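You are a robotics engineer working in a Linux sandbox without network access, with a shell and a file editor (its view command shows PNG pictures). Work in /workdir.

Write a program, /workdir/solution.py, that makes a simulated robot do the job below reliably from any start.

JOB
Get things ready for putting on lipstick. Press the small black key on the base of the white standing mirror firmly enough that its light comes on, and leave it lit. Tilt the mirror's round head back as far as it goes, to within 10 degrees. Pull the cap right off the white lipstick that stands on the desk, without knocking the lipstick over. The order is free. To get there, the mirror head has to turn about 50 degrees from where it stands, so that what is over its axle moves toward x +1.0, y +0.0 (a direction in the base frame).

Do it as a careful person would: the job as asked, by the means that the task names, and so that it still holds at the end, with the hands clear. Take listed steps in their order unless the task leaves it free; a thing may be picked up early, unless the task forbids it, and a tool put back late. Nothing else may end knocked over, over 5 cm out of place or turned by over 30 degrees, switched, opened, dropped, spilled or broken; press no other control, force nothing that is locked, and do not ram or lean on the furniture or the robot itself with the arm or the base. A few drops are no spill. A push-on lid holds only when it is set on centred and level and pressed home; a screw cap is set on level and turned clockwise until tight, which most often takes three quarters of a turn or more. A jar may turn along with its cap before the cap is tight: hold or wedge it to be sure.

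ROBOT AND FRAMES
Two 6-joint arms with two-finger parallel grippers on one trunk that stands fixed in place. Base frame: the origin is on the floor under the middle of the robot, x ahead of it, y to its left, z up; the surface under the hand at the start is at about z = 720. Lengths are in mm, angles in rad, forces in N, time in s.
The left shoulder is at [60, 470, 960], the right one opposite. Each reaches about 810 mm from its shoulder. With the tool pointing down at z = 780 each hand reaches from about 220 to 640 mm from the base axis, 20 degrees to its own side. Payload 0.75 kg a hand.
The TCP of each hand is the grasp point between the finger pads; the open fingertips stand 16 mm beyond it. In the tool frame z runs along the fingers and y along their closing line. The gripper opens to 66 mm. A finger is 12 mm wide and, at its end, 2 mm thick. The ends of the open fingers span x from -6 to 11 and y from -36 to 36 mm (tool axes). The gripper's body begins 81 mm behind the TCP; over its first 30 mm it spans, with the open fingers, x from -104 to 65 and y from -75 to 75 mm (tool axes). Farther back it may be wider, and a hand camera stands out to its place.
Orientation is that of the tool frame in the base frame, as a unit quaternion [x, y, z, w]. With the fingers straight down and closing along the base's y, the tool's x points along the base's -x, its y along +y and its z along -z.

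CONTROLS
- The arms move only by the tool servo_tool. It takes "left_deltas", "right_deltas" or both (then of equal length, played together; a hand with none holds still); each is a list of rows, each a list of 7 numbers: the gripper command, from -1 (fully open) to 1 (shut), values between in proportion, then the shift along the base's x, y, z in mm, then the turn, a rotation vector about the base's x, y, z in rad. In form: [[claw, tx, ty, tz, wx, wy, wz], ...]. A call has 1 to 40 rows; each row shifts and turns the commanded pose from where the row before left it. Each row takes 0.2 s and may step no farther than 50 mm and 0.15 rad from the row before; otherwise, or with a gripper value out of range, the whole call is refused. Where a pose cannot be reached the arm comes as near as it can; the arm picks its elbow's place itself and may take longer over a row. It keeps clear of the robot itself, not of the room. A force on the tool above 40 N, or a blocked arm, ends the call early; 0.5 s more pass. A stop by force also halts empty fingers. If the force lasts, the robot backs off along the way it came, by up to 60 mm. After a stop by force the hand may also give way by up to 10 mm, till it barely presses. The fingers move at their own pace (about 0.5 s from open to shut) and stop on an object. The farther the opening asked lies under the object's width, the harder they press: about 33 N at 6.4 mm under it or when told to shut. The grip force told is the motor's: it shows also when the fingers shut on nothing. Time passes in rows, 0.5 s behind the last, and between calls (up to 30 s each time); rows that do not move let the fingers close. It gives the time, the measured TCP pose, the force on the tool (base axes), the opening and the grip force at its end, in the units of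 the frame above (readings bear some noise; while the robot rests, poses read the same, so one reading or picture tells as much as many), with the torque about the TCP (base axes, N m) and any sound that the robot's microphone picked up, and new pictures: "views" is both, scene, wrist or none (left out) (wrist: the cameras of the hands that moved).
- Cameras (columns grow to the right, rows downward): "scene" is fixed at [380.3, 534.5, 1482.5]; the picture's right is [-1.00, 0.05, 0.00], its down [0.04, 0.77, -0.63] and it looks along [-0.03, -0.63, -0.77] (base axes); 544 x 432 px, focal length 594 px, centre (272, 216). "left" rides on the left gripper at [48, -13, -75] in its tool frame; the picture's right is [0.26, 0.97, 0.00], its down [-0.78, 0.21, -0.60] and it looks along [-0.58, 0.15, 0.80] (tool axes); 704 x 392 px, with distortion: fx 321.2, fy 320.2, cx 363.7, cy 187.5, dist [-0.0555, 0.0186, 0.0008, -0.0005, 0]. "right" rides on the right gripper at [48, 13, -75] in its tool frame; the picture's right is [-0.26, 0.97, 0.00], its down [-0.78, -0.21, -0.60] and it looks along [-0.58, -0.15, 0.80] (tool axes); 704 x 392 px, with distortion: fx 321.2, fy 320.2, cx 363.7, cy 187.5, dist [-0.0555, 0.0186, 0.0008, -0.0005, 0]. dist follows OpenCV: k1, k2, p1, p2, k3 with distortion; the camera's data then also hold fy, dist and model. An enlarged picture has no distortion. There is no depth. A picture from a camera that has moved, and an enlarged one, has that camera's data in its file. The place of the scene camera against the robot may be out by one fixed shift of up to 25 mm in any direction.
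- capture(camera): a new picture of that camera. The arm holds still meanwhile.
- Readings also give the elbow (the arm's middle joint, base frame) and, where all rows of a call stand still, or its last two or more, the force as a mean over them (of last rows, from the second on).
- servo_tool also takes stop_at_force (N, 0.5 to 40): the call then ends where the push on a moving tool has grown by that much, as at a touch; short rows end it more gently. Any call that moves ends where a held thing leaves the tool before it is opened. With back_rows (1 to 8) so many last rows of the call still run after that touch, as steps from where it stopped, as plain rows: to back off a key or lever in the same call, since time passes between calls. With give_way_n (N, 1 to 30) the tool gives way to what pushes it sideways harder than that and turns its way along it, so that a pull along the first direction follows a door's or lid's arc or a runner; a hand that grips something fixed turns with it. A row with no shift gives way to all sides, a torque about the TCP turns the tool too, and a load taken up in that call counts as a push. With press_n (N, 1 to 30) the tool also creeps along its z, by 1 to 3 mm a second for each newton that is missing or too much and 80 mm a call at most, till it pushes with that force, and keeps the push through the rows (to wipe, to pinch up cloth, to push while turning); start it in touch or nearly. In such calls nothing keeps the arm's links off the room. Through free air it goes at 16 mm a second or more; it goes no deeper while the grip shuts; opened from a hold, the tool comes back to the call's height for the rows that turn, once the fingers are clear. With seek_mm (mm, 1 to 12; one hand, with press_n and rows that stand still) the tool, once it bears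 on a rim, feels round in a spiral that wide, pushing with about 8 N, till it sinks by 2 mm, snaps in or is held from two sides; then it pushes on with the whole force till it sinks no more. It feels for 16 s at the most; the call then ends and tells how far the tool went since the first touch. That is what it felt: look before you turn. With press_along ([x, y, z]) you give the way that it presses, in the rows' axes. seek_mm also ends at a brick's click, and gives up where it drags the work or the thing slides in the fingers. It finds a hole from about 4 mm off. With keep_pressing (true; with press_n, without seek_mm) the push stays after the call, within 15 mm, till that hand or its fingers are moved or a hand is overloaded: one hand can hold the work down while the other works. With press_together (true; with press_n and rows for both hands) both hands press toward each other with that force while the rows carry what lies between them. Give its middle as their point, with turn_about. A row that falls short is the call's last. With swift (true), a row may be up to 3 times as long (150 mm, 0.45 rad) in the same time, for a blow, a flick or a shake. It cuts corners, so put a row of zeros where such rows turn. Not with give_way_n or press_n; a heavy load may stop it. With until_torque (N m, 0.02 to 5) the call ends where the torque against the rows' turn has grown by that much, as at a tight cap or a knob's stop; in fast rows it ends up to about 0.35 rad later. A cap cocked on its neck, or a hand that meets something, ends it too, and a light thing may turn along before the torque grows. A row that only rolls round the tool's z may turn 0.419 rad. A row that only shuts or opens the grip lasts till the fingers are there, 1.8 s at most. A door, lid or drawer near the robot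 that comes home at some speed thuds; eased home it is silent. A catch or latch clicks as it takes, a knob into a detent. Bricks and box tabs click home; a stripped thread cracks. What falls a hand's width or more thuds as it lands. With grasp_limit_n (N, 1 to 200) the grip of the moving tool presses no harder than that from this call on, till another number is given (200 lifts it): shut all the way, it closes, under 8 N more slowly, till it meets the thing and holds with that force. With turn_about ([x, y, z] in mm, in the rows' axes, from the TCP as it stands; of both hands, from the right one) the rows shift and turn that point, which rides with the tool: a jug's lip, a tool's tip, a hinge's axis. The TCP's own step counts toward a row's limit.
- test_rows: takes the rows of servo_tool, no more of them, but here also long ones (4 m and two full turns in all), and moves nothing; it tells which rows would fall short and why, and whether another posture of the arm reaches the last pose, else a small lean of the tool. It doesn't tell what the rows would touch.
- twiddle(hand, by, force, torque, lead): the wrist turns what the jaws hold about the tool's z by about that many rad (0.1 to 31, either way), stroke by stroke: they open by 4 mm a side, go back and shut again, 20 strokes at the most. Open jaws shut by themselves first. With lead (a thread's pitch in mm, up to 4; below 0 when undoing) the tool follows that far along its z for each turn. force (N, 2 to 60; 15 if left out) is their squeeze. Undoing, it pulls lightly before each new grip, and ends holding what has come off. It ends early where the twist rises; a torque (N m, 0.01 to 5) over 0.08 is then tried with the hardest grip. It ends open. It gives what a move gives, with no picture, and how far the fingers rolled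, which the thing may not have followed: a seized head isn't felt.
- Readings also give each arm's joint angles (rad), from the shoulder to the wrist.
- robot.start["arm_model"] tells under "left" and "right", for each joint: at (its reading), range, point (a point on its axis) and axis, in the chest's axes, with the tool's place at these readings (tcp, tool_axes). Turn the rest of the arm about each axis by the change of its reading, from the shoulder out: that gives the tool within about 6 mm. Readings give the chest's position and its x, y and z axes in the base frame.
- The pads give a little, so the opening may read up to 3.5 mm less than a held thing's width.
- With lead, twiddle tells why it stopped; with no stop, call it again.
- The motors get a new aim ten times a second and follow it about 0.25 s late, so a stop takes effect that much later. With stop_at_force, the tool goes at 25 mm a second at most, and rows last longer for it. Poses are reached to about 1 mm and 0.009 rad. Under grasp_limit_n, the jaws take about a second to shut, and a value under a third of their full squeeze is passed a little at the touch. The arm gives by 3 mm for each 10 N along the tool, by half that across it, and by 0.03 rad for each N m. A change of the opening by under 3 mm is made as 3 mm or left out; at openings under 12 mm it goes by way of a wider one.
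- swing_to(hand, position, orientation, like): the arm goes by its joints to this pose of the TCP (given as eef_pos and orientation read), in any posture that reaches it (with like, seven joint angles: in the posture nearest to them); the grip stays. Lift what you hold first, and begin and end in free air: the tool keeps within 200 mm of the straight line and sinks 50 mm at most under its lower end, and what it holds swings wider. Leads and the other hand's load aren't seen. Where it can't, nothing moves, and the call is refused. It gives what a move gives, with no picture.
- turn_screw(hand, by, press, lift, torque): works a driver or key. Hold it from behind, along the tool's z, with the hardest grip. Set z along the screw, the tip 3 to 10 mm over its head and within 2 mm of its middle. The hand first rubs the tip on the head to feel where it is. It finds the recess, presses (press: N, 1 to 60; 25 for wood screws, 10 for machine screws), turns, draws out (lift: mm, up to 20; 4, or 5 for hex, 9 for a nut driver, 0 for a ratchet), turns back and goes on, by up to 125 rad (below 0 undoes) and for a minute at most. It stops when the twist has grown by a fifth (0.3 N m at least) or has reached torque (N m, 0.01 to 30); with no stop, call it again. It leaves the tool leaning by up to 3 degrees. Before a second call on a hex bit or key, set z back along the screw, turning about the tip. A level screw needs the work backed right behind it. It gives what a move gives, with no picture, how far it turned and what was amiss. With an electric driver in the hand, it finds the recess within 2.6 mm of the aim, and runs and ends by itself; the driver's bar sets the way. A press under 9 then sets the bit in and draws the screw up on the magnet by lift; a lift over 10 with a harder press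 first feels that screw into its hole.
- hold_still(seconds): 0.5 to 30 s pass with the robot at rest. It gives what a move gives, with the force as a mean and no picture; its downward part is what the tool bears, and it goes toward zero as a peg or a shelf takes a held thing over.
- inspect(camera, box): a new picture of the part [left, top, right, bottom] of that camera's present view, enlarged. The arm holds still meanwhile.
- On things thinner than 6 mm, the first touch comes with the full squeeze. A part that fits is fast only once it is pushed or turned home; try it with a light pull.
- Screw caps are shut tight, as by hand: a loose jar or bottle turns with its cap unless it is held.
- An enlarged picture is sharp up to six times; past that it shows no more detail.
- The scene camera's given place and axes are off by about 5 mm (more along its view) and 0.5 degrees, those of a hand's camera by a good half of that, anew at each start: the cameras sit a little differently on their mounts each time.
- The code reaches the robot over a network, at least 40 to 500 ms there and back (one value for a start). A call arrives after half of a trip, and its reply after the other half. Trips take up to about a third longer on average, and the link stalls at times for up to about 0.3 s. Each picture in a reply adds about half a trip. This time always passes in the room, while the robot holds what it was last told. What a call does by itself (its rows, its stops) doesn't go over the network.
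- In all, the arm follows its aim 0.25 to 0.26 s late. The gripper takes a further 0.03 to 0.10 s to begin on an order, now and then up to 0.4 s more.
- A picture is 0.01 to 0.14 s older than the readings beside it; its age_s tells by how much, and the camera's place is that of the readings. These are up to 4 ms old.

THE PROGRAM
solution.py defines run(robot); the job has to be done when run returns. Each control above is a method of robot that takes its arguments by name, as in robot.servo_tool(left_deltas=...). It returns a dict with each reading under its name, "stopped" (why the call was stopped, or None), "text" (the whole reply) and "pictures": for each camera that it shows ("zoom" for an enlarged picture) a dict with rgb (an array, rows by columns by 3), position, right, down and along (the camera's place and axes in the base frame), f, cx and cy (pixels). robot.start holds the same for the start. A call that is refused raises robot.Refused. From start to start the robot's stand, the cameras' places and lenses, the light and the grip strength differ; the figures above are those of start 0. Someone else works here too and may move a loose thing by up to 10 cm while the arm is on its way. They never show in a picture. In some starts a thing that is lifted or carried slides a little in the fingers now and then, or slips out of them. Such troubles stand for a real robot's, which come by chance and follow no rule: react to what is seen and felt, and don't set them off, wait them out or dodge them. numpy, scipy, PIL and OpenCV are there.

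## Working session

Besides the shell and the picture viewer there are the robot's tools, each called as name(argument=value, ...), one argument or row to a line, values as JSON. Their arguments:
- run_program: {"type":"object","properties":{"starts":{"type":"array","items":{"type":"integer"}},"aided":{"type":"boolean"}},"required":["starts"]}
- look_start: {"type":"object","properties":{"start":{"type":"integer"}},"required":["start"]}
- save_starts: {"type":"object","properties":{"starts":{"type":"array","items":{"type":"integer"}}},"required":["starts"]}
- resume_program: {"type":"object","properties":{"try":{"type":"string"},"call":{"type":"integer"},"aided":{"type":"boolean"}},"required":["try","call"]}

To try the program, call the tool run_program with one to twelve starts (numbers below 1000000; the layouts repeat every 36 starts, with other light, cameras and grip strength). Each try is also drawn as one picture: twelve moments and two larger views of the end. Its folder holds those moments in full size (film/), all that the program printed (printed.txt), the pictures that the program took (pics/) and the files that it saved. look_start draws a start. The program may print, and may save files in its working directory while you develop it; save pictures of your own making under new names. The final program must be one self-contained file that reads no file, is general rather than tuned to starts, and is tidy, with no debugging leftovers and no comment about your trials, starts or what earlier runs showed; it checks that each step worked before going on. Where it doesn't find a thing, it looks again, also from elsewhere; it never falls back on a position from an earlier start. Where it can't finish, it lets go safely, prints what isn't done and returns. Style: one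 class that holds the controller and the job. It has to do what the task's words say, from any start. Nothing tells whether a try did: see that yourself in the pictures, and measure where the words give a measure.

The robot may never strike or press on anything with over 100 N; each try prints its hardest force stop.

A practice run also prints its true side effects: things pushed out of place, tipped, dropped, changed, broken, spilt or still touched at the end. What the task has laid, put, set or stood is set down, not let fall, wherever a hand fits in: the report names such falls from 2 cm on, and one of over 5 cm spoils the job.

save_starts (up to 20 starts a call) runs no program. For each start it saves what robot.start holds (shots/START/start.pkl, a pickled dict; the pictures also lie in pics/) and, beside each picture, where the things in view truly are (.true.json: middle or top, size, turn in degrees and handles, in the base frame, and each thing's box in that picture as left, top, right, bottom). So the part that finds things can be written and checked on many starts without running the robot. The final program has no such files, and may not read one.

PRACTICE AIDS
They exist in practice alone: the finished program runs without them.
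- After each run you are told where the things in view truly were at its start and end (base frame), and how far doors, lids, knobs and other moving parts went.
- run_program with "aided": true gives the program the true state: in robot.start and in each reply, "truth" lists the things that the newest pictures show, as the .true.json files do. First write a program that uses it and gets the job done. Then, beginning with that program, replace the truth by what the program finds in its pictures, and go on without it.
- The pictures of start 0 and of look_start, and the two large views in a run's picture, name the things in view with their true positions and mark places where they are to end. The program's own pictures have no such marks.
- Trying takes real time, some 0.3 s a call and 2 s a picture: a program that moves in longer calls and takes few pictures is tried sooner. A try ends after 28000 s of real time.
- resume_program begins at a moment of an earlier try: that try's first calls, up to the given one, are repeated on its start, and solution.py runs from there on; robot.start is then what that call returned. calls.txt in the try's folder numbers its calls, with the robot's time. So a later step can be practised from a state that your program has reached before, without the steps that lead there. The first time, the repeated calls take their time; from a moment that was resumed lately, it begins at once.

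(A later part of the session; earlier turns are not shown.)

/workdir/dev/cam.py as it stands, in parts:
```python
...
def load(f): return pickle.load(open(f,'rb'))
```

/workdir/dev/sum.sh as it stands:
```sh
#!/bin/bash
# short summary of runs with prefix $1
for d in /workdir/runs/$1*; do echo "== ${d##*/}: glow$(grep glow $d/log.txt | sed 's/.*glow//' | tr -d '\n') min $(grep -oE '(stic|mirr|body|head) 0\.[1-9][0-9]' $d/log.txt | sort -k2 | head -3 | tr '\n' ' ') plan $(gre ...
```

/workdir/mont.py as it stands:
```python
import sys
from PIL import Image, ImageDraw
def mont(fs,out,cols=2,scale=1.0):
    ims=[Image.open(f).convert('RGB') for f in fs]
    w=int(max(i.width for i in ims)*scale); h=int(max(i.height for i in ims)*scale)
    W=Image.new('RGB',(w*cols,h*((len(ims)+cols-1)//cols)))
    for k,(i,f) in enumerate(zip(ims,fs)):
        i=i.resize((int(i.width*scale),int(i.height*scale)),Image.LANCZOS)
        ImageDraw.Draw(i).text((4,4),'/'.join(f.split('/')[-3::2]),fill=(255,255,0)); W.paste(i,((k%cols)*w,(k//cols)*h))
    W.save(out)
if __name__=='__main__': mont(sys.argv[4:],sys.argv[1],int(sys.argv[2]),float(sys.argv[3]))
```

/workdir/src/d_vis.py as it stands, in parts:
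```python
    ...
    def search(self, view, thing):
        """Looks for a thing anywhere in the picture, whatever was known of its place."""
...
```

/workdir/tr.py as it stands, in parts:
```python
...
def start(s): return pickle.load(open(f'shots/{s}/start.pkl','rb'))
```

run_program(
  starts=[10,12,8,5,3,1,4,2],
  aided=true,
)

```text
start 10: the program ran to its end; ended at 397 s after 215 calls; force stops 1, the hardest at 40 N; side effects: none; picture: runs/026_start10/film.png
truly, at the start (base frame, mm): mirror light key middle [388.0, 80.0, 738.0], slid to -0.0 (shut 0.0, open 2.0); mirror head middle [431.0, 80.0, 930.0], turned to 10.0 degrees (shut -10.0, open 60.0); white-cased pink lipstick middle [420.0, -160.0, 735.0], turned 0.0 degrees; lid middle [500.0, 330.0, 847.0], turned 80.0 degrees; lighted mirror middle [430.0, 80.0, 831.0], turned -90.0 degrees; micellar water bottle middle [500.0, 330.0, 786.0], turned 80.0 degrees; white-cased pink lipstick cap middle [420.0, -160.0, 771.0], turned 0.0 degrees; foundation brush middle [600.0, 311.0, 804.0], turned -9.0 degrees; blending brush middle [582.0, 359.0, 804.0], turned -130.0 degrees; powder brush middle [560.0, 220.0, 736.0], turned 4.0 degrees; eyeshadow brush middle [633.0, 350.0, 804.0], turned 110.0 degrees; tumbler middle [605.0, 340.0, 766.0], turned 0.0 degrees; dip dish middle [510.0, 440.0, 735.0], turned 0.0 degrees; lipstick stand middle [525.0, -80.0, 739.0], turned 0.0 degrees; foundation pump middle [625.0, -72.0, 826.0], slid to -0.0 (shut 0.0, open 5.0); blush compact lid middle [775.0, 180.0, 930.0], turned to -0.0 degrees (shut 0.0, open 125.0)
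truly, at the end (base frame, mm): mirror light key middle [388.0, 80.0, 738.0], slid to -0.0 (shut 0.0, open 2.0); mirror head middle [431.0, 80.0, 930.0], turned to 10.0 degrees (shut -10.0, open 60.0); white-cased pink lipstick middle [396.0, -180.0, 735.0], turned 1.0 degrees; white-cased pink lipstick sleeve middle [396.0, -180.0, 767.0], turned to 5.0 degrees (shut 0.0, open 540.0); white-cased pink lipstick bullet middle [396.0, -181.0, 764.0], slid to 0.2 (shut -1.0, open 23.0); lid middle [500.0, 330.0, 847.0], turned 80.0 degrees; white-cased pink lipstick cap middle [357.0, -131.0, 742.0], turned -5.0 degrees; lighted mirror middle [430.0, 80.0, 831.0], turned -90.0 degrees; foundation brush middle [600.0, 311.0, 804.0], turned -9.0 degrees; blending brush middle [582.0, 359.0, 804.0], turned -130.0 degrees; white basket middle [550.0, -260.0, 748.0], turned 3.0 degrees; lipstick stand middle [525.0, -80.0, 739.0], turned 0.0 degrees; foundation pump middle [625.0, -72.0, 826.0], slid to -0.0 (shut 0.0, open 5.0); dip dish middle [510.0, 440.0, 735.0], turned 0.0 degrees; eyeshadow brush middle [633.0, 350.0, 804.0], turned 110.0 degrees
truly, parts that move: mirror light key slides from 0 (shut) to 2 (open) mm: -0 at the start, -0 to -0 on the way, -0 at the end; mirror head turns from -10 (shut) to 60 (open) degrees: 10 at the start, 10 to 10 on the way, 10 at the end; foundation pump slides from 0 (shut) to 5 (open) mm: -0 at the start, -0 to -0 on the way, -0 at the end; blush compact lid turns from 0 (shut) to 125 (open) degrees: -0 at the start, -0 to -0 on the way, -0 at the end; setting powder compact lid turns from 0 (shut) to 125 (open) degrees: -0 at the start, -0 to -0 on the way, -0 at the end; white-cased pink lipstick sleeve turns from 0 (shut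) to 540 (open) degrees: -0 at the start, -0 to 5.5 on the way, 5 at the end; white-cased pink lipstick bullet slides from -1 (shut) to 23 (open) mm: 0.2 at the start, 0.2 to 0.2 on the way, 0.2 at the end
staged [-70.   0.   0.]
Trouble: the stick wasn't where it had been
Trouble: the left hand stopped in row 1 (left hand): the force on the tool passed its limit at 40 N (the readings are from after the stop); the commanded pose is now the measured one
uncapped True

start 12: the program ran to its end; ended at 234 s after 142 calls; force stops 0; side effects: none; picture: runs/026_start12/film.png
truly, at the start (base frame, mm): mirror light key middle [438.0, 180.0, 738.0], slid to -0.0 (shut 0.0, open 2.0); mirror head middle [481.0, 180.0, 930.0], turned to 10.0 degrees (shut -10.0, open 60.0); white-cased pink lipstick middle [470.0, -60.0, 735.0], turned 0.0 degrees; white-cased pink lipstick cap middle [470.0, -60.0, 771.0], turned 0.0 degrees; lid middle [550.0, 430.0, 847.0], turned 80.0 degrees; lighted mirror middle [480.0, 180.0, 831.0], turned -90.0 degrees; micellar water bottle middle [550.0, 430.0, 786.0], turned 80.0 degrees
truly, at the end (base frame, mm): mirror light key middle [438.0, 180.0, 738.0], slid to -0.0 (shut 0.0, open 2.0); mirror head middle [481.0, 180.0, 930.0], turned to 10.0 degrees (shut -10.0, open 60.0); white-cased pink lipstick middle [474.0, -149.0, 735.0], turned 0.0 degrees; white-cased pink lipstick sleeve middle [474.0, -149.0, 767.0], turned to 1.7 degrees (shut 0.0, open 540.0); white-cased pink lipstick bullet middle [474.0, -149.0, 764.0], slid to 0.1 (shut -1.0, open 23.0); white-cased pink lipstick cap middle [427.0, -107.0, 742.0], turned -2.0 degrees; lighted mirror middle [480.0, 180.0, 831.0], turned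 -90.0 degrees
truly, parts that move: mirror light key slides from 0 (shut) to 2 (open) mm: -0 at the start, -0 to -0 on the way, -0 at the end; mirror head turns from -10 (shut) to 60 (open) degrees: 10 at the start, 10 to 10 on the way, 10 at the end; foundation pump slides from 0 (shut) to 5 (open) mm: -0 at the start, -0 to -0 on the way, -0 at the end; white-cased pink lipstick sleeve turns from 0 (shut) to 540 (open) degrees: 1.7 at the start, 1.7 to 1.7 on the way, 1.7 at the end; white-cased pink lipstick bullet slides from -1 (shut) to 23 (open) mm: 0.1 at the start, 0.1 to 0.1 on the way, 0.1 at the end
staged [  0. -90.   0.]
Trouble: the stick wasn't where it had been
uncapped True

start 8: the program ran to its end; ended at 196 s after 124 calls; force stops 0; side effects: none; picture: runs/026_start8/film.png
truly, at the start (base frame, mm): mirror light key middle [438.0, 180.0, 738.0], slid to -0.0 (shut 0.0, open 2.0); mirror head middle [481.0, 180.0, 930.0], turned to 10.0 degrees (shut -10.0, open 60.0); white-cased pink lipstick middle [470.0, -60.0, 735.0], turned 0.0 degrees; white-cased pink lipstick cap middle [470.0, -60.0, 771.0], turned 0.0 degrees; lipstick stand middle [575.0, 20.0, 739.0], turned 0.0 degrees; white basket middle [600.0, -160.0, 748.0], turned 3.0 degrees; lighted mirror middle [480.0, 180.0, 831.0], turned -90.0 degrees; foundation pump middle [675.0, 28.0, 826.0], slid to -0.0 (shut 0.0, open 5.0); lid middle [550.0, 430.0, 847.0], turned 80.0 degrees; foundation bottle middle [675.0, 30.0, 767.0], turned 0.0 degrees
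truly, at the end (base frame, mm): mirror light key middle [438.0, 180.0, 738.0], slid to -0.0 (shut 0.0, open 2.0); mirror head middle [481.0, 180.0, 930.0], turned to 10.0 degrees (shut -10.0, open 60.0); white-cased pink lipstick middle [470.0, 26.0, 735.0], turned 0.0 degrees; lighted mirror middle [480.0, 180.0, 831.0], turned -90.0 degrees; white-cased pink lipstick cap middle [414.0, 58.0, 742.0], turned 1.0 degrees; white-cased pink lipstick sleeve middle [470.0, 26.0, 767.0], turned to -0.0 degrees (shut 0.0, open 540.0)
truly, parts that move: mirror light key slides from 0 (shut) to 2 (open) mm: -0 at the start, -0 to -0 on the way, -0 at the end; mirror head turns from -10 (shut) to 60 (open) degrees: 10 at the start, 10 to 10 on the way, 10 at the end; foundation pump slides from 0 (shut) to 5 (open) mm: -0 at the start, -0 to -0 on the way, -0 at the end; white-cased pink lipstick sleeve turns from 0 (shut) to 540 (open) degrees: -0 at the start, -0 to -0 on the way, -0 at the end
staged [ 0. 80.  0.]
Trouble: the stick wasn't where it had been
uncapped True

start 5: the program ran to its end; ended at 296 s after 158 calls; force stops 0; side effects: none; picture: runs/026_start5/film.png
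truly, at the start (base frame, mm): mirror light key middle [388.0, 180.0, 738.0], slid to -0.0 (shut 0.0, open 2.0); mirror head middle [431.0, 180.0, 930.0], turned to 10.0 degrees (shut -10.0, open 60.0); white-cased pink lipstick middle [420.0, -60.0, 735.0], turned 0.0 degrees; white-cased pink lipstick cap middle [420.0, -60.0, 771.0], turned 0.0 degrees; foundation pump middle [625.0, 28.0, 826.0], slid to -0.0 (shut 0.0, open 5.0); lipstick stand middle [525.0, 20.0, 739.0], turned 0.0 degrees; lighted mirror middle [430.0, 180.0, 831.0], turned -90.0 degrees; white basket middle [550.0, -160.0, 748.0], turned 3.0 degrees; foundation bottle middle [625.0, 30.0, 767.0], turned 0.0 degrees
truly, at the end (base frame, mm): mirror light key middle [388.0, 180.0, 738.0], slid to -0.0 (shut 0.0, open 2.0); mirror head middle [431.0, 180.0, 930.0], turned to 10.0 degrees (shut -10.0, open 60.0); white-cased pink lipstick middle [460.0, -109.0, 735.0], turned 4.0 degrees; lighted mirror middle [430.0, 180.0, 831.0], turned -90.0 degrees; white-cased pink lipstick sleeve middle [460.0, -109.0, 767.0], turned to 1.9 degrees (shut 0.0, open 540.0); white-cased pink lipstick bullet middle [460.0, -109.0, 764.0], slid to 0.1 (shut -1.0, open 23.0); white-cased pink lipstick cap middle [412.0, -68.0, 742.0], turned 5.0 degrees
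truly, parts that move: mirror light key slides from 0 (shut) to 2 (open) mm: -0 at the start, -0 to -0 on the way, -0 at the end; mirror head turns from -10 (shut) to 60 (open) degrees: 10 at the start, 10 to 10 on the way, 10 at the end; foundation pump slides from 0 (shut) to 5 (open) mm: -0 at the start, -0 to -0 on the way, -0 at the end; lip drawer slides from 0 (shut) to 320 (open) mm: 320 at the start, 320 to 320 on the way, 320 at the end; white-cased pink lipstick sleeve turns from 0 (shut) to 540 (open) degrees: 1.9 at the start, 1.9 to 1.9 on the way, 1.9 at the end; white-cased pink lipstick bullet slides from -1 (shut) to 23 (open) mm: 0.1 at the start, 0.1 to 0.1 on the way, 0.1 at the end
staged [ 60. -20.   0.]
Trouble: the stick wasn't where it had been
uncapped True

start 3: the program ran to its end; ended at 359 s after 166 calls; force stops 0; side effects: none; picture: runs/026_start3/film.png
truly, at the start (base frame, mm): mirror light key middle [388.0, 130.0, 738.0], slid to -0.0 (shut 0.0, open 2.0); mirror head middle [431.0, 130.0, 930.0], turned to 10.0 degrees (shut -10.0, open 60.0); white-cased pink lipstick middle [420.0, -110.0, 735.0], turned 0.0 degrees; white-cased pink lipstick cap middle [420.0, -110.0, 771.0], turned 0.0 degrees; lipstick stand middle [525.0, -30.0, 739.0], turned 0.0 degrees; foundation pump middle [625.0, -22.0, 826.0], slid to -0.0 (shut 0.0, open 5.0); lighted mirror middle [430.0, 130.0, 831.0], turned -90.0 degrees; white basket middle [550.0, -210.0, 748.0], turned 3.0 degrees; foundation bottle middle [625.0, -20.0, 767.0], turned 0.0 degrees; lid middle [500.0, 380.0, 847.0], turned 80.0 degrees
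truly, at the end (base frame, mm): mirror light key middle [388.0, 130.0, 738.0], slid to -0.0 (shut 0.0, open 2.0); mirror head middle [431.0, 130.0, 930.0], turned to 10.0 degrees (shut -10.0, open 60.0); white-cased pink lipstick middle [365.0, -44.0, 735.0], turned 1.0 degrees; lighted mirror middle [430.0, 130.0, 831.0], turned -90.0 degrees; white-cased pink lipstick cap middle [365.0, -44.0, 771.0], turned 1.0 degrees; white basket middle [550.0, -210.0, 748.0], turned 3.0 degrees
truly, parts that move: mirror light key slides from 0 (shut) to 2 (open) mm: -0 at the start, -0 to -0 on the way, -0 at the end; mirror head turns from -10 (shut) to 60 (open) degrees: 10 at the start, 10 to 10 on the way, 10 at the end; foundation pump slides from 0 (shut) to 5 (open) mm: -0 at the start, -0 to -0 on the way, -0 at the end
staged [-60.  60.   0.]
Trouble: the stick wasn't where it had been
Trouble: the stick wasn't where it had been
Trouble: the stick wasn't where it had been
Trouble: the stick wasn't where it had been
uncapped False

start 1: the program ran to its end; ended at 300 s after 146 calls; force stops 0; side effects: none; picture: runs/026_start1/film.png
truly, at the start (base frame, mm): mirror light key middle [388.0, 180.0, 738.0], slid to -0.0 (shut 0.0, open 2.0); mirror head middle [431.0, 180.0, 930.0], turned to 10.0 degrees (shut -10.0, open 60.0); white-cased pink lipstick middle [420.0, -60.0, 735.0], turned 0.0 degrees; white-cased pink lipstick cap middle [420.0, -60.0, 771.0], turned 0.0 degrees; lid middle [500.0, 430.0, 847.0], turned 80.0 degrees; micellar water bottle middle [500.0, 430.0, 786.0], turned 80.0 degrees; lipstick stand middle [525.0, 20.0, 739.0], turned 0.0 degrees; foundation pump middle [625.0, 28.0, 826.0], slid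 to -0.0 (shut 0.0, open 5.0); lighted mirror middle [430.0, 180.0, 831.0], turned -90.0 degrees; foundation brush middle [600.0, 411.0, 804.0], turned -9.0 degrees; white basket middle [550.0, -160.0, 748.0], turned 3.0 degrees; blending brush middle [582.0, 459.0, 804.0], turned -130.0 degrees; foundation bottle middle [625.0, 30.0, 767.0], turned 0.0 degrees; eyeshadow brush middle [633.0, 450.0, 804.0], turned 110.0 degrees; powder brush middle [560.0, 320.0, 736.0], turned 4.0 degrees; tumbler middle [605.0, 440.0, 766.0], turned 0.0 degrees
truly, at the end (base frame, mm): mirror light key middle [388.0, 180.0, 738.0], slid to -0.0 (shut 0.0, open 2.0); mirror head middle [431.0, 180.0, 930.0], turned to 10.0 degrees (shut -10.0, open 60.0); white-cased pink lipstick middle [413.0, -161.0, 735.0], turned -1.0 degrees; white-cased pink lipstick cap middle [413.0, -161.0, 771.0], turned -1.0 degrees; lighted mirror middle [430.0, 180.0, 831.0], turned -90.0 degrees; white basket middle [550.0, -160.0, 748.0], turned 3.0 degrees
truly, parts that move: mirror light key slides from 0 (shut) to 2 (open) mm: -0 at the start, -0 to -0 on the way, -0 at the end; mirror head turns from -10 (shut) to 60 (open) degrees: 10 at the start, 10 to 10 on the way, 10 at the end; foundation pump slides from 0 (shut) to 5 (open) mm: -0 at the start, -0 to -0 on the way, -0 at the end; setting powder compact lid turns from 0 (shut) to 125 (open) degrees: -0 at the start, -0 to -0 on the way, -0 at the end
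staged [-50. -70.   0.]
Trouble: the stick wasn't where it had been
Trouble: the stick wasn't where it had been
Trouble: the stick wasn't where it had been
uncapped False

start 4: the program ran to its end; ended at 262 s after 142 calls; force stops 0; side effects: none; picture: runs/026_start4/film.png
truly, at the start (base frame, mm): mirror light key middle [438.0, 180.0, 738.0], slid to -0.0 (shut 0.0, open 2.0); mirror head middle [481.0, 180.0, 930.0], turned to 10.0 degrees (shut -10.0, open 60.0); white-cased pink lipstick middle [470.0, -60.0, 735.0], turned 0.0 degrees; white-cased pink lipstick cap middle [470.0, -60.0, 771.0], turned 0.0 degrees; lid middle [550.0, 430.0, 847.0], turned 80.0 degrees; lighted mirror middle [480.0, 180.0, 831.0], turned -90.0 degrees; micellar water bottle middle [550.0, 430.0, 786.0], turned 80.0 degrees; foundation brush middle [650.0, 411.0, 804.0], turned -9.0 degrees; blending brush middle [632.0, 459.0, 804.0], turned -130.0 degrees; lipstick stand middle [575.0, 20.0, 739.0], turned 0.0 degrees; white basket middle [600.0, -160.0, 748.0], turned 3.0 degrees; foundation pump middle [675.0, 28.0, 826.0], slid to -0.0 (shut 0.0, open 5.0); eyeshadow brush middle [683.0, 450.0, 804.0], turned 110.0 degrees; powder brush middle [610.0, 320.0, 736.0], turned 4.0 degrees; tumbler middle [655.0, 440.0, 766.0], turned 0.0 degrees; dip dish middle [560.0, 540.0, 735.0], turned 0.0 degrees
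truly, at the end (base frame, mm): mirror light key middle [438.0, 180.0, 738.0], slid to -0.0 (shut 0.0, open 2.0); mirror head middle [481.0, 180.0, 930.0], turned to 10.0 degrees (shut -10.0, open 60.0); white-cased pink lipstick middle [457.0, -23.0, 735.0], turned 0.0 degrees; lighted mirror middle [480.0, 180.0, 831.0], turned -90.0 degrees; white-cased pink lipstick cap middle [407.0, 17.0, 742.0], turned 0.0 degrees; lid middle [550.0, 430.0, 847.0], turned 80.0 degrees; white-cased pink lipstick sleeve middle [457.0, -23.0, 767.0], turned to 0.1 degrees (shut 0.0, open 540.0); micellar water bottle middle [550.0, 430.0, 786.0], turned 80.0 degrees
truly, parts that move: mirror light key slides from 0 (shut) to 2 (open) mm: -0 at the start, -0 to -0 on the way, -0 at the end; mirror head turns from -10 (shut) to 60 (open) degrees: 10 at the start, 10 to 10 on the way, 10 at the end; foundation pump slides from 0 (shut) to 5 (open) mm: -0 at the start, -0 to -0 on the way, -0 at the end; white-cased pink lipstick sleeve turns from 0 (shut) to 540 (open) degrees: 0.1 at the start, 0.1 to 0.1 on the way, 0.1 at the end
staged [45. 35.  0.]
Trouble: the stick wasn't where it had been
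uncapped True

start 2: the program ran to its end; ended at 265 s after 151 calls; force stops 0; side effects: none; picture: runs/026_start2/film.png
truly, at the start (base frame, mm): mirror light key middle [388.0, 80.0, 738.0], slid to -0.0 (shut 0.0, open 2.0); mirror head middle [431.0, 80.0, 930.0], turned to 10.0 degrees (shut -10.0, open 60.0); white-cased pink lipstick middle [420.0, -160.0, 735.0], turned 0.0 degrees; white-cased pink lipstick cap middle [420.0, -160.0, 771.0], turned 0.0 degrees; lighted mirror middle [430.0, 80.0, 831.0], turned -90.0 degrees; lid middle [500.0, 330.0, 847.0], turned 80.0 degrees; lipstick stand middle [525.0, -80.0, 739.0], turned 0.0 degrees; foundation pump middle [625.0, -72.0, 826.0], slid to -0.0 (shut 0.0, open 5.0); micellar water bottle middle [500.0, 330.0, 786.0], turned 80.0 degrees
truly, at the end (base frame, mm): mirror light key middle [388.0, 80.0, 738.0], slid to -0.0 (shut 0.0, open 2.0); mirror head middle [431.0, 80.0, 930.0], turned to 10.0 degrees (shut -10.0, open 60.0); white-cased pink lipstick middle [434.0, -158.0, 735.0], turned 4.0 degrees; white-cased pink lipstick sleeve middle [434.0, -158.0, 767.0], turned to 3.5 degrees (shut 0.0, open 540.0); white-cased pink lipstick bullet middle [434.0, -158.0, 764.0], slid to 0.1 (shut -1.0, open 23.0); white-cased pink lipstick cap middle [383.0, -117.0, 742.0], turned 4.0 degrees; lighted mirror middle [430.0, 80.0, 831.0], turned -90.0 degrees; micellar water bottle middle [500.0, 330.0, 786.0], turned 80.0 degrees; white basket middle [551.0, -260.0, 748.0], turned 3.0 degrees; lipstick stand middle [525.0, -80.0, 739.0], turned 0.0 degrees
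truly, parts that move: mirror light key slides from 0 (shut) to 2 (open) mm: -0 at the start, -0 to -0 on the way, -0 at the end; mirror head turns from -10 (shut) to 60 (open) degrees: 10 at the start, 10 to 10 on the way, 10 at the end; foundation pump slides from 0 (shut) to 5 (open) mm: -0 at the start, -0 to -0 on the way, -0 at the end; lip drawer slides from 0 (shut) to 320 (open) mm: 320 at the start, 320 to 320 on the way, 320 at the end; white-cased pink lipstick sleeve turns from 0 (shut) to 540 (open) degrees: 3.5 at the start, 3.5 to 3.5 on the way, 3.5 at the end; white-cased pink lipstick bullet slides from -1 (shut) to 23 (open) mm: 0.1 at the start, 0.1 to 0.1 on the way, 0.1 at the end
staged [ 40. -60.   0.]
Trouble: the stick wasn't where it had been
uncapped True
```

```bash
cd /workdir && dev/sum.sh 026 | grep -v MOVED; for d in runs/026*; do echo $d; grep -E "STAG|FETCH|CLEAR|plan_grasps|uncapped" $d/log.txt | cut -c1-100; done
```

```text
== 026_start1: glow 148 236 min stic 0.19 stic 0.80 stic 0.81  plan  33.3 [75 35] [-35  42] inf None None 19.5 [90 35] [-75  36] 18.9 [90 35] [-75  36] slid  tilt  views 41
staged [-50. -70.   0.]
Trouble: the stick wasn't where it had been
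Trouble: the stick wasn't where it had been
Trouble: the stick wasn't where it had been
uncapped False
== 026_start10: glow 128 201 min stic 0.16 stic 0.21 mirr 0.62  plan  37.5 [70 35] [-45  36] inf None None 42.2 [90 35] [-55  42] 35.6 [90 35] [-55  42] slid  tilt  views 49
232.8 REPLY stopped in row 1 (left hand): the force on the tool passed its limit at 40 N (the readings are from after the stop); the commanded pose is
staged [-70.   0.   0.]
Trouble: the stick wasn't where it had been
Trouble: the left hand stopped in row 1 (left hand): the force on the tool passed its limit at 40 N (the readings are from after the stop); the commanded pose is now the measured one
uncapped True
== 026_start12: glow 171 249 min stic 0.11 stic 0.12 stic 0.13  plan  25.1 [70 35] [-35  30] 36.0 [65 35] [-45  30] slid  tilt  views 30
staged [  0. -90.   0.]
Trouble: the stick wasn't where it had been
uncapped True
== 026_start2: glow 148 216 min stic 0.10 stic 0.23 mirr 0.46  plan  35.8 [70 35] [-45  30] inf None None 58.1 [75 35] [-40  30] slid  tilt  views 34
staged [ 40. -60.   0.]
Trouble: the stick wasn't where it had been
uncapped True
== 026_start3: glow 126 197 min stic 0.10 stic 0.11 stic 0.20  plan  29.3 [75 35] [-40  36] 29.4 [95 35] [-70  36] 29.9 [95 35] [-70  36] 31.8 [95 35] [-70  36] slid  tilt  views 46
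staged [-60.  60.   0.]
Trouble: the stick wasn't where it had been
Trouble: the stick wasn't where it had been
Trouble: the stick wasn't where it had been
Trouble: the stick wasn't where it had been
uncapped False
== 026_start4: glow 139 210 min stic 0.20 stic 0.30 mirr 0.51  plan  25.0 [70 35] [-35  30] inf None None 30.6 [65 35] [-40  30] slid  tilt  views 34
staged [45. 35.  0.]
Trouble: the stick wasn't where it had been
uncapped True
== 026_start5: glow 151 239 min stic 0.15 stic 0.21 mirr 0.57  plan  28.6 [65 35] [-40  30] inf None None 44.0 [60 35] [-40  30] slid  tilt  views 34
staged [ 60. -20.   0.]
Trouble: the stick wasn't where it had been
uncapped True
== 026_start8: glow 154 227 min stic 0.18 stic 0.80 stic 0.83  plan  25.4 [70 35] [-35  30] 43.7 [80 35] [-30  36] slid  tilt  views 26
staged [ 0. 80.  0.]
Trouble: the stick wasn't where it had been
uncapped True
runs/026_start1
 18.3 uncapped False
 48.8 plan_grasps 33.3 [75 35] [-35  42]
 54.2 STAGING [-50. -70.   0.]
 91.8 STAGED
 97.2 CLEAR
103.2 uncapped False
127.0 plan_grasps inf None None
132.0 FETCH
164.3 uncapped False
186.4 plan_grasps 19.5 [90 35] [-75  36]
216.8 CLEAR
233.8 uncapped False
253.7 plan_grasps 18.9 [90 35] [-75  36]
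282.0 CLEAR
299.5 uncapped False
299.5 CLEAR
runs/026_start10
 23.5 uncapped False
 50.9 plan_grasps 37.5 [70 35] [-45  36]
 57.8 STAGING [-70.   0.   0.]
 91.3 STAGED
 97.2 CLEAR
103.5 uncapped False
127.5 plan_grasps inf None None
132.8 FETCH
164.6 uncapped False
186.6 plan_grasps 42.2 [90 35] [-55  42]
253.2 CLEAR
275.5 uncapped False
299.2 plan_grasps 35.6 [90 35] [-55  42]
391.8 uncapped True
391.8 CLEAR
runs/026_start12
 18.1 uncapped False
 46.5 plan_grasps 25.1 [70 35] [-35  30]
 52.2 STAGING [  0. -90.   0.]
 89.5 STAGED
 94.6 CLEAR
101.8 uncapped False
136.5 plan_grasps 36.0 [65 35] [-45  30]
229.4 uncapped True
229.4 CLEAR
runs/026_start2
 14.7 uncapped False
 41.1 plan_grasps 35.8 [70 35] [-45  30]
 47.1 STAGING [ 40. -60.   0.]
 78.6 STAGED
 83.7 CLEAR
 89.6 uncapped False
111.8 plan_grasps inf None None
118.8 FETCH
151.4 uncapped False
172.7 plan_grasps 58.1 [75 35] [-40  30]
260.4 uncapped True
260.4 CLEAR
runs/026_start3
 16.9 uncapped False
 45.6 plan_grasps 29.3 [75 35] [-40  36]
 51.7 STAGING [-60.  60.   0.]
 89.2 STAGED
 94.5 CLEAR
100.7 uncapped False
147.9 plan_grasps 29.4 [95 35] [-70  36]
177.9 CLEAR
203.4 uncapped False
224.7 plan_grasps 29.9 [95 35] [-70  36]
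255.0 CLEAR
280.1 uncapped False
300.8 plan_grasps 31.8 [95 35] [-70  36]
334.1 CLEAR
359.0 uncapped False
359.0 CLEAR
runs/026_start4
 17.9 uncapped False
 43.4 plan_grasps 25.0 [70 35] [-35  30]
 49.5 STAGING [45. 35.  0.]
 81.2 STAGED
 87.9 CLEAR
 93.9 uncapped False
117.3 plan_grasps inf None None
123.4 FETCH
155.8 uncapped False
176.9 plan_grasps 30.6 [65 35] [-40  30]
257.8 uncapped True
257.8 CLEAR
runs/026_start5
 19.2 uncapped False
 47.2 plan_grasps 28.6 [65 35] [-40  30]
 53.1 STAGING [ 60. -20.   0.]
 92.6 STAGED
 97.8 CLEAR
104.1 uncapped False
130.0 plan_grasps inf None None
136.8 FETCH
175.1 uncapped False
197.9 plan_grasps 44.0 [60 35] [-40  30]
290.9 uncapped True
290.9 CLEAR
runs/026_start8
 15.6 uncapped False
 39.4 plan_grasps 25.4 [70 35] [-35  30]
 45.1 STAGING [ 0. 80.  0.]
 78.8 STAGED
 83.6 CLEAR
 88.9 uncapped False
109.7 plan_grasps 43.7 [80 35] [-30  36]
192.7 uncapped True
192.7 CLEAR
```

```bash
cd /workdir; awk '$1>145 && $1<182' runs/026_start3/log.txt | cut -c1-150; echo; awk '$1>184 && $1<220' runs/026_start1/log.txt | cut -c1-150; echo; awk '$1>184 && $1<256' runs/026_start10/log.txt | cut -c1-170
```

```text
147.9 v24 l stic 0.99 mirr 0.00 | M [440.4 136.6   0.4   9.9] L [370.7 -40.6   0.1] d 717.8
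147.9 plan_grasps 29.4 [95 35] [-70  36]
158.2 v25 r stic 0.84 | M [440.4 136.4   0.4   9.9] L [370.7 -40.8   0.1] d 718.1
162.4 settle r 2.4 -> 2.4 in 0 tip [373.9 -64.3 734.8] push 0.0 F [-9.1, -8.2, 9.0] [0.31, 0.15, 0.24]
162.4 v26 r stic 0.83 | M [440.4 136.5   0.4   9.9] L [370.7 -40.8   0.1] d 718.1
166.4 settle r 1.6 -> 1.5 in 1 tip [369.3 -36.6 722.4] push 0.0 F [-4.6, -4.9, -4.2] [-0.37, -0.16, -0.23]
166.4 v27 r stic 0.89 | M [440.4 136.5   0.4   9.9] L [370.7 -40.8   0.1] d 718.1
166.4 settle r 1.4 -> 1.4 in 0 tip [369.2 -36.8 722.6] push 0.0 F [-4.6, -4.9, -4.2] [-0.37, -0.16, -0.23]
170.7 grip r 17.1 28.9 [368.  -36.7 722.9]
172.2 settle r 1.6 -> 1.6 in 0 tip [368.7 -36.5 722.2] push -6 F [-7.1, -5.1, 12.7] [0.39, 0.04, -0.03]
177.9 v28 l stic 0.00 | M [440.4 136.5   0.4   9.9] L [370.7 -40.8   0.1] d 718.1
177.9 CLEAR

186.4 v28 l stic 0.90 mirr 0.00 | M [436.8 193.9   1.4  10. ] L [ 417.9 -151.7    0.5] d 719.7
186.4 plan_grasps 19.5 [90 35] [-75  36]
197.4 v29 r stic 0.84 | M [436.8 193.9   1.4  10. ] L [ 417.9 -151.5    0.5] d 719.8
201.4 settle r 2.5 -> 2.5 in 0 tip [ 420.4 -172.7  737.7] push 0.0 F [-7.9, -4.2, 8.4] [0.28, 0.06, 0.27]
201.4 v30 r stic 0.84 | M [436.8 193.9   1.4  10. ] L [ 417.9 -151.5    0.5] d 719.8
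205.1 settle r 2.1 -> 1.8 in 1 tip [ 416.3 -148.3  724.5] push 0.0 F [7.2, 3.5, -11.1] [-0.33, -0.09, -0.24]
205.1 v31 r stic 0.85 | M [436.8 193.9   1.4  10. ] L [ 417.9 -151.5    0.5] d 719.8
207.7 settle r 2.1 -> 1.9 in 2 tip [ 419.4 -146.9  725.5] push 0.0 F [-2.9, -1.5, -7.4] [-0.39, -0.06, -0.04]
210.8 grip r 17.2 24.3 [ 419.6 -145.5  727.3]
212.3 settle r 1.3 -> 1.3 in 0 tip [ 420.9 -145.7  726.1] push -6 F [-3.4, -0.9, 9.7] [0.49, 0.13, -0.01]
216.8 v32 l stic 0.00 | M [436.8 193.9   1.4  10. ] L [ 417.9 -151.5    0.5] d 719.8
216.8 CLEAR

186.6 v28 l stic 0.87 mirr 0.00 | M [419.2  71.4  -1.2   9.9] L [ 369.5 -198.5    0.3] d 719.7
186.6 plan_grasps 42.2 [90 35] [-55  42]
197.5 v29 r stic 0.86 | M [419.1  71.4  -1.2   9.9] L [ 369.5 -198.3    0.3] d 719.8
202.5 settle r 3.9 -> 0.9 in 1 tip [ 370.  -219.6  736.2] push 0.0 F [4.1, 0.2, 4.6] [-0.04, 0.01, 0.13]
202.5 v30 r stic 0.85 | M [419.1  71.4  -1.2   9.9] L [ 369.5 -198.2    0.3] d 719.8
207.2 settle r 2.0 -> 2.1 in 2 tip [ 370.6 -194.2  726.8] push 0.0 F [-3.9, 0.1, -7.8] [-0.3, -0.03, -0.14]
207.2 v31 r stic 0.89 | M [419.1  71.4  -1.2   9.9] L [ 369.5 -198.2    0.2] d 719.8
210.1 settle r 1.9 -> 1.0 in 2 tip [ 368.7 -194.5  724.6] push 0.0 F [3.2, 2.4, 3.6] [0.31, 0.05, 0.23]
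213.2 grip r 16.9 32.9 [ 369.1 -195.   724.1]
214.7 settle r 1.7 -> 1.7 in 0 tip [ 369.8 -194.9  724.1] push -6 F [-9.0, -1.4, 16.1] [0.44, 0.24, -0.07]
219.2 v32 l stic 1.00 | M [419.3  71.4  -1.2   9.9] L [ 370.7 -198.1    0.2] d 719.5
223.7 settle l 5.9 -> 2.3 in 1 tip [ 356.4 -179.7  786.4] push 0.0 F [-3.6, 8.1, -1.1] [0.37, 0.11, 0.19]
223.7 v33 l stic 0.95 | M [419.3  71.4  -1.2   9.9] L [ 371.  -198.5    0.1] d 719.6
226.9 settle l 2.4 -> 1.2 in 1 tip [ 372.  -199.6  776.5] push 0.0 F [-10.5, 32.2, 6.0] [-0.35, -0.15, -0.17]
226.9 v34 l stic 0.86 | M [419.3  71.2  -1.2   9.9] L [ 371.3 -198.8    0.1] d 719.7
226.9 settle l 1.3 -> 1.3 in 0 tip [ 371.6 -199.2  776.1] push 0.0 F [-10.5, 32.2, 6.0] [-0.35, -0.15, -0.17]
230.7 grip l 17.3 33.0 [ 371.7 -200.4  777.5]
231.7 push l 2 [ 371.5 -199.5  777.4] [-9.8, 28.6, -1.5]
232.8 REPLY stopped in row 1 (left hand): the force on the tool passed its limit at 40 N (the readings are from after the stop); the commanded pose is now the measured on
253.2 CLEAR
```

```bash
cd /workdir && python mont.py v/a.png 2 1 runs/026_start3/o28.jpg runs/026_start1/o32.jpg runs/026_start10/o32.jpg runs/026_start10/o34.jpg && echo ok
```

```text
ok
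```

View /workdir/v/a.png

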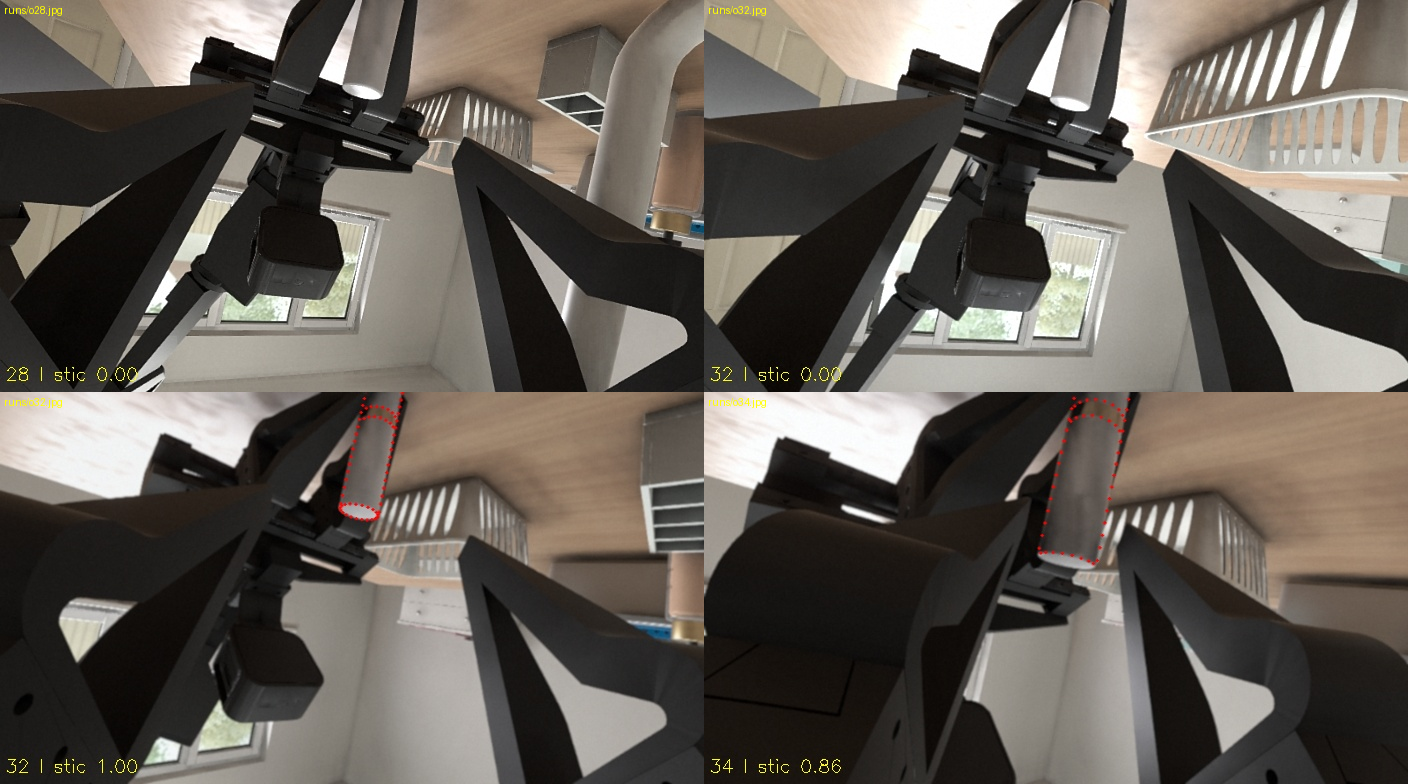

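```bash
cd /workdir && awk '$1>226 && $1<392' runs/026_start10/log.txt | grep -E "settle l|push l|grip l|REPLY|MOVED" | cut -c1-150 | head -40; awk '$1>222 && $1<240' runs/026_start10/joints.txt | cut -c1-190; python - <<'EOF'
import pickle,numpy as np
h,b=pickle.load(open('/workdir/runs/026_start10/v34.pkl','rb'))
r=b['reply']; print(r['left_joint angles'], r['right_joint angles'], r['left_elbow'], r['right_elbow'], r['right_ft_force'])
s=pickle.load(open('/workdir/runs/026_start10/start.pkl','rb')); print(s['arm_model']['left']['range'])
EOF
```

```text
226.9 settle l 2.4 -> 1.2 in 1 tip [ 372.  -199.6  776.5] push 0.0 F [-10.5, 32.2, 6.0] [-0.35, -0.15, -0.17]
226.9 settle l 1.3 -> 1.3 in 0 tip [ 371.6 -199.2  776.1] push 0.0 F [-10.5, 32.2, 6.0] [-0.35, -0.15, -0.17]
230.7 grip l 17.3 33.0 [ 371.7 -200.4  777.5]
231.7 push l 2 [ 371.5 -199.5  777.4] [-9.8, 28.6, -1.5]
232.8 REPLY stopped in row 1 (left hand): the force on the tool passed its limit at 40 N (the readings are from after the stop); the commanded pose is
268.1 MOVED white-cased pink lipstick [ 386. -191.  735.] -> [ 394. -182.  735.] 0.0 0
268.1 MOVED white-cased pink lipstick cap [ 386. -191.  771.] -> [ 394. -182.  772.] -2.0 0
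337.0 settle l 4.0 -> 3.7 in 2 tip [ 362.  -170.1  786.4] push 0.0 F [7.6, -20.6, -9.4] [0.01, -0.04, -0.03]
340.5 settle l 5.2 -> 1.0 in 1 tip [ 377.1 -191.1  777.3] push 0.0 F [-11.6, 29.2, 7.0] [-0.3, -0.16, -0.21]
340.5 settle l 1.4 -> 1.4 in 0 tip [ 377.6 -190.4  777.4] push 0.0 F [-11.6, 29.2, 7.0] [-0.3, -0.16, -0.21]
344.0 grip l 16.9 33.4 [ 377.1 -190.9  777.4]
344.9 push l 2 [ 377.5 -191.   778.4] [-2.6, 7.5, -2.6]
346.0 push l 4 [ 379.6 -192.6  780.6] [3.5, -13.3, -6.3]
346.9 push l 6 [ 379.  -192.8  782.3] [0.0, 2.5, -7.8]
349.1 push l 8 [ 378.9 -193.1  788.1] [1.7, -0.5, -9.2]
353.3 settle l 7.9 -> 1.3 in 3 tip [ 376.4 -191.4  801.1] push 0.0 F [0.3, -3.0, -8.4] [0.26, 0.16, 0.05]
363.7 settle l 9.2 -> 0.9 in 2 tip [ 339.2 -137.3  771.9] push 0.0 F [-4.8, 14.3, 8.4] [0.18, -0.1, 0.12]
391.8 MOVED white-cased pink lipstick cap [ 394. -182.  772.] -> [ 357. -131.  742.] -5.0 0
222.7 l 4 want [  -8  110 -140   16    6  -20] err [-3 -5 -2 11 -8 -7] slack [ 1 11 -9  4 -3 -7] [-2 12 -9  4 -1 -7] miss 5.9
223.7 l 1 want [-3 -5 -2 11 -8 -7] err [-1 -7  7  7 -1 -9] slack [-2 12 -9  4 -1 -7] [ -2 -17  -2   4  -7  -7] miss 2.3
226.0 l 6 want [ -12  145 -263  140  101 -159] err [ 2  2 -7 -8  2  7] slack [ -2 -17  -2   4  -7  -7] [ 0 17 -9 -4  7  0] miss 2.4
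226.9 l 1 want [ 2  2 -7 -8  2  7] err [  2  -7  18 -17 -15  14] slack [ 0 17 -9 -4  7  0] [ 2 10  9 -4 -7  7] miss 1.2
231.7 l 1 want [ 0 -2  0  1  1 -1] err [  1  -3   7 -16 -13  20] slack [ 2 10  9 -4 -7  7] [  2 -17   9  -4  -6   7] miss 1.5
233.8 l 1 want [  0   2  11  -8 -13  11] err [  1   7 -10  -6  14   9] slack [0 0 0 0 0 0] [ 1 17 -1 -4  7  7] miss 2.4
234.8 l 1 want [  1   8 -11  -6  13  10] err [ -2   6  -6  10  -1 -14] slack [ 1 17 -1 -4  7  7] [ 0 17 -9  4  6 -7] miss 2.3
235.7 l 1 want [ -2   6  -6  10  -1 -14] err [ 0 -1  8 -3 -4  2] slack [ 0 17 -9  4  6 -7] [-2 16 -1  1 -7 -5] miss 2.6
236.6 l 1 want [ 0 -1  8 -3 -4  2] err [ 1 -1  3 -1 10 -2] slack [-2 16 -1  1 -7 -5] [-2  7  9 -4  3  5] miss 2.9
[1.18, 1.203, 0.0, 0.668, -0.422, 0.469, 0.415] [0.318, 0.75, 0.0, 2.068, 1.655, 0.869, -2.758] [175.1, 191.1, 1012.9] [295.9, -392.0, 1139.2] [-7.7, -1.8, 15.5]
[[-3.05433, 3.05433], [-1.81514, 1.22173], [0.0, 0.0], [0.03491, 3.10669], [-3.05433, 3.05433], [-1.8326, 2.19911], [-3.05433, 3.05433]]
```

```bash
cd /workdir && cat > dev/d8.py <<'EOF'
import re,glob,sys,pickle,numpy as np,collections
S=collections.defaultdict(list)
for d in sorted(sum((glob.glob(f'/workdir/runs/{p}*') for p in sys.argv[1:]),[])):
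    try: L=open(d+'/log.txt').read()
    except: continue
    if 'plan_grasps' not in L or 'uncapped True' not in L: continue
    seg=L[L.index('plan_grasps'):L.index('uncapped True')]
    F=[np.linalg.norm(eval(re.findall(r'(\[-?[\d.]+, -?[\d.]+, -?[\d.]+\])',l)[0])) for l in seg.split('\n') if re.search(r'settle l|push l',l)]
    v=re.findall(r'v(\d+) l stic',seg)
    if not v: continue
    h,b=pickle.load(open(f'{d}/v{v[-1]}.pkl','rb')); q=b['reply']['left_joint angles']
    x,y=map(float,re.findall(r'L \[([^\]]*)\]',seg)[0].split()[:2])
    S[(round((x-420)/50)*50+420,round((y+60)/50)*50-60)].append((round(max(F)),q[3],q[1],d.split('start')[-1]))
for k,v in S.items():
    print(k,'maxF',sorted(a[0] for a in v),'elbow',min(a[1] for a in v),max(a[1] for a in v),'shoulder',max(a[2] for a in v))
EOF
python dev/d8.py 016 020 021 022; python dev/d8.py 026
```

```text
(420, -160) maxF [21, 22, 24, 24, 24, 27, 28, 30, 31, 31, 34, 37] elbow 0.702 1.012 shoulder 1.175
(420, -110) maxF [14, 19, 22, 23, 23, 24, 26, 26, 27, 27, 31] elbow 1.096 1.246 shoulder 0.99
(420, -60) maxF [21, 22, 22, 22, 22, 23, 24] elbow 1.414 1.58 shoulder 0.84
(470, -60) maxF [21] elbow 1.381 1.381 shoulder 0.93
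(420, -160) maxF [26, 34] elbow 0.764 0.904 shoulder 1.154
(470, -60) maxF [17, 19, 21] elbow 0.888 1.667 shoulder 1.159
(420, -60) maxF [26] elbow 1.183 1.183 shoulder 1.012
```

```bash
cd /workdir && cat >> dev/d8.py <<'EOF'
for a in sorted(S[(420,-160)]):
    d=sorted(sum((glob.glob(f'/workdir/runs/{p}_start{a[3]}') for p in sys.argv[1:]),[]))
    for dd in d:
        L=open(dd+'/log.txt').read()
        if 'uncapped True' not in L: continue
        seg=L[L.index('plan_grasps'):L.index('uncapped True')]
        ls=[(round(np.linalg.norm(eval(re.findall(r'(\[-?[\d.]+, -?[\d.]+, -?[\d.]+\])',l)[0]))),l) for l in seg.split('\n') if re.search(r'settle l|push l',l)]
        if max(ls)[0]==a[0]: print(a, seg.split('\n')[0][12:], '|', max(ls)[1][6:110])
EOF
python dev/d8.py 016 020 021 022 | tail -13
```

```text
(22, 0.848, 1.114, '233334') 37.0 [75 35] [-45  42] | settle l 7.5 -> 0.9 in 1 tip [ 401.4 -138.1  789.5] push 0.0 F [-7.1, 19.7, 6.8] [-0.09, -0.03, -0.16]
(24, 1.004, 1.098, '299990') 36.0 [70 35] [-45  30] | settle l 4.5 -> 3.2 in 1 tip [ 424.3 -162.7  808.1] push 0.0 F [6.3, -18.0, -13.9] [0.2, -0.14, 0.23]
(24, 1.007, 1.094, '277778') 36.2 [70 35] [-45  30] | settle l 11.0 -> 2.5 in 1 tip [ 424.7 -159.3  787.4] push 0.0 F [6.6, -18.1, -13.7] [0.13, -0.07, 0.37]
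(24, 1.007, 1.094, '277778') 35.8 [70 35] [-45  30] | settle l 10.7 -> 2.1 in 1 tip [ 428.  -160.2  787.5] push 0.0 F [7.6, -17.7, -14.7] [-0.05, 0.07, -0.03]
(24, 1.012, 1.089, '277778') 36.2 [70 35] [-45  30] | settle l 11.0 -> 2.5 in 1 tip [ 424.7 -159.3  787.4] push 0.0 F [6.6, -18.1, -13.7] [0.13, -0.07, 0.37]
(24, 1.012, 1.089, '277778') 35.8 [70 35] [-45  30] | settle l 10.7 -> 2.1 in 1 tip [ 428.  -160.2  787.5] push 0.0 F [7.6, -17.7, -14.7] [-0.05, 0.07, -0.03]
(27, 0.899, 1.11, '147890') 30.7 [70 35] [-45  36] | settle l 5.3 -> 0.8 in 1 tip [ 427.2 -162.4  804.2] push 0.0 F [6.4, -22.8, -13.2] [0.39, 0.14, 0.3]
(28, 0.927, 1.094, '321212') 35.5 [70 35] [-45  36] | settle l 1.2 -> 1.2 in 0 tip [ 421.4 -161.1  794.2] push 0.0 F [10.4, -22.5, -13.1] [-0.37, -0.11, -0.3]
(30, 0.822, 1.126, '81234') 28.6 [70 35] [-40  42] | settle l 1.3 -> 1.3 in 0 tip [ 416.  -154.9  775.9] push 0.0 F [-11.2, 26.4, 7.4] [-0.25, -0.07, -0.18]
(31, 0.813, 1.129, '255556') 38.4 [70 35] [-50  42] | settle l 1.9 -> 0.7 in 1 tip [ 404.  -171.3  775.7] push 0.0 F [-10.8, 28.2, 6.7] [-0.32, -0.15, -0.2]
(31, 0.822, 1.129, '81234') 28.7 [70 35] [-40  42] | settle l 12.5 -> 3.7 in 2 tip [ 417.7 -153.4  794.8] push 0.0 F [10.5, -26.6, -10.7] [0.35, 0.18, 0.29]
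(34, 0.702, 1.175, '125678') 30.5 [70 35] [-40  42] | settle l 1.6 -> 0.7 in 1 tip [ 427.  -160.5  775.1] push 0.0 F [11.9, -30.5, -9.7] [0.31, 0.14, 0.26]
(37, 0.771, 1.148, '103456') 30.3 [65 35] [-45  42] | settle l 3.3 -> 3.4 in 2 tip [ 404.4 -174.5  830.8] push 0.0 F [13.7, -34.3, -6.2] [0.36, 0.17, 0.3]
```

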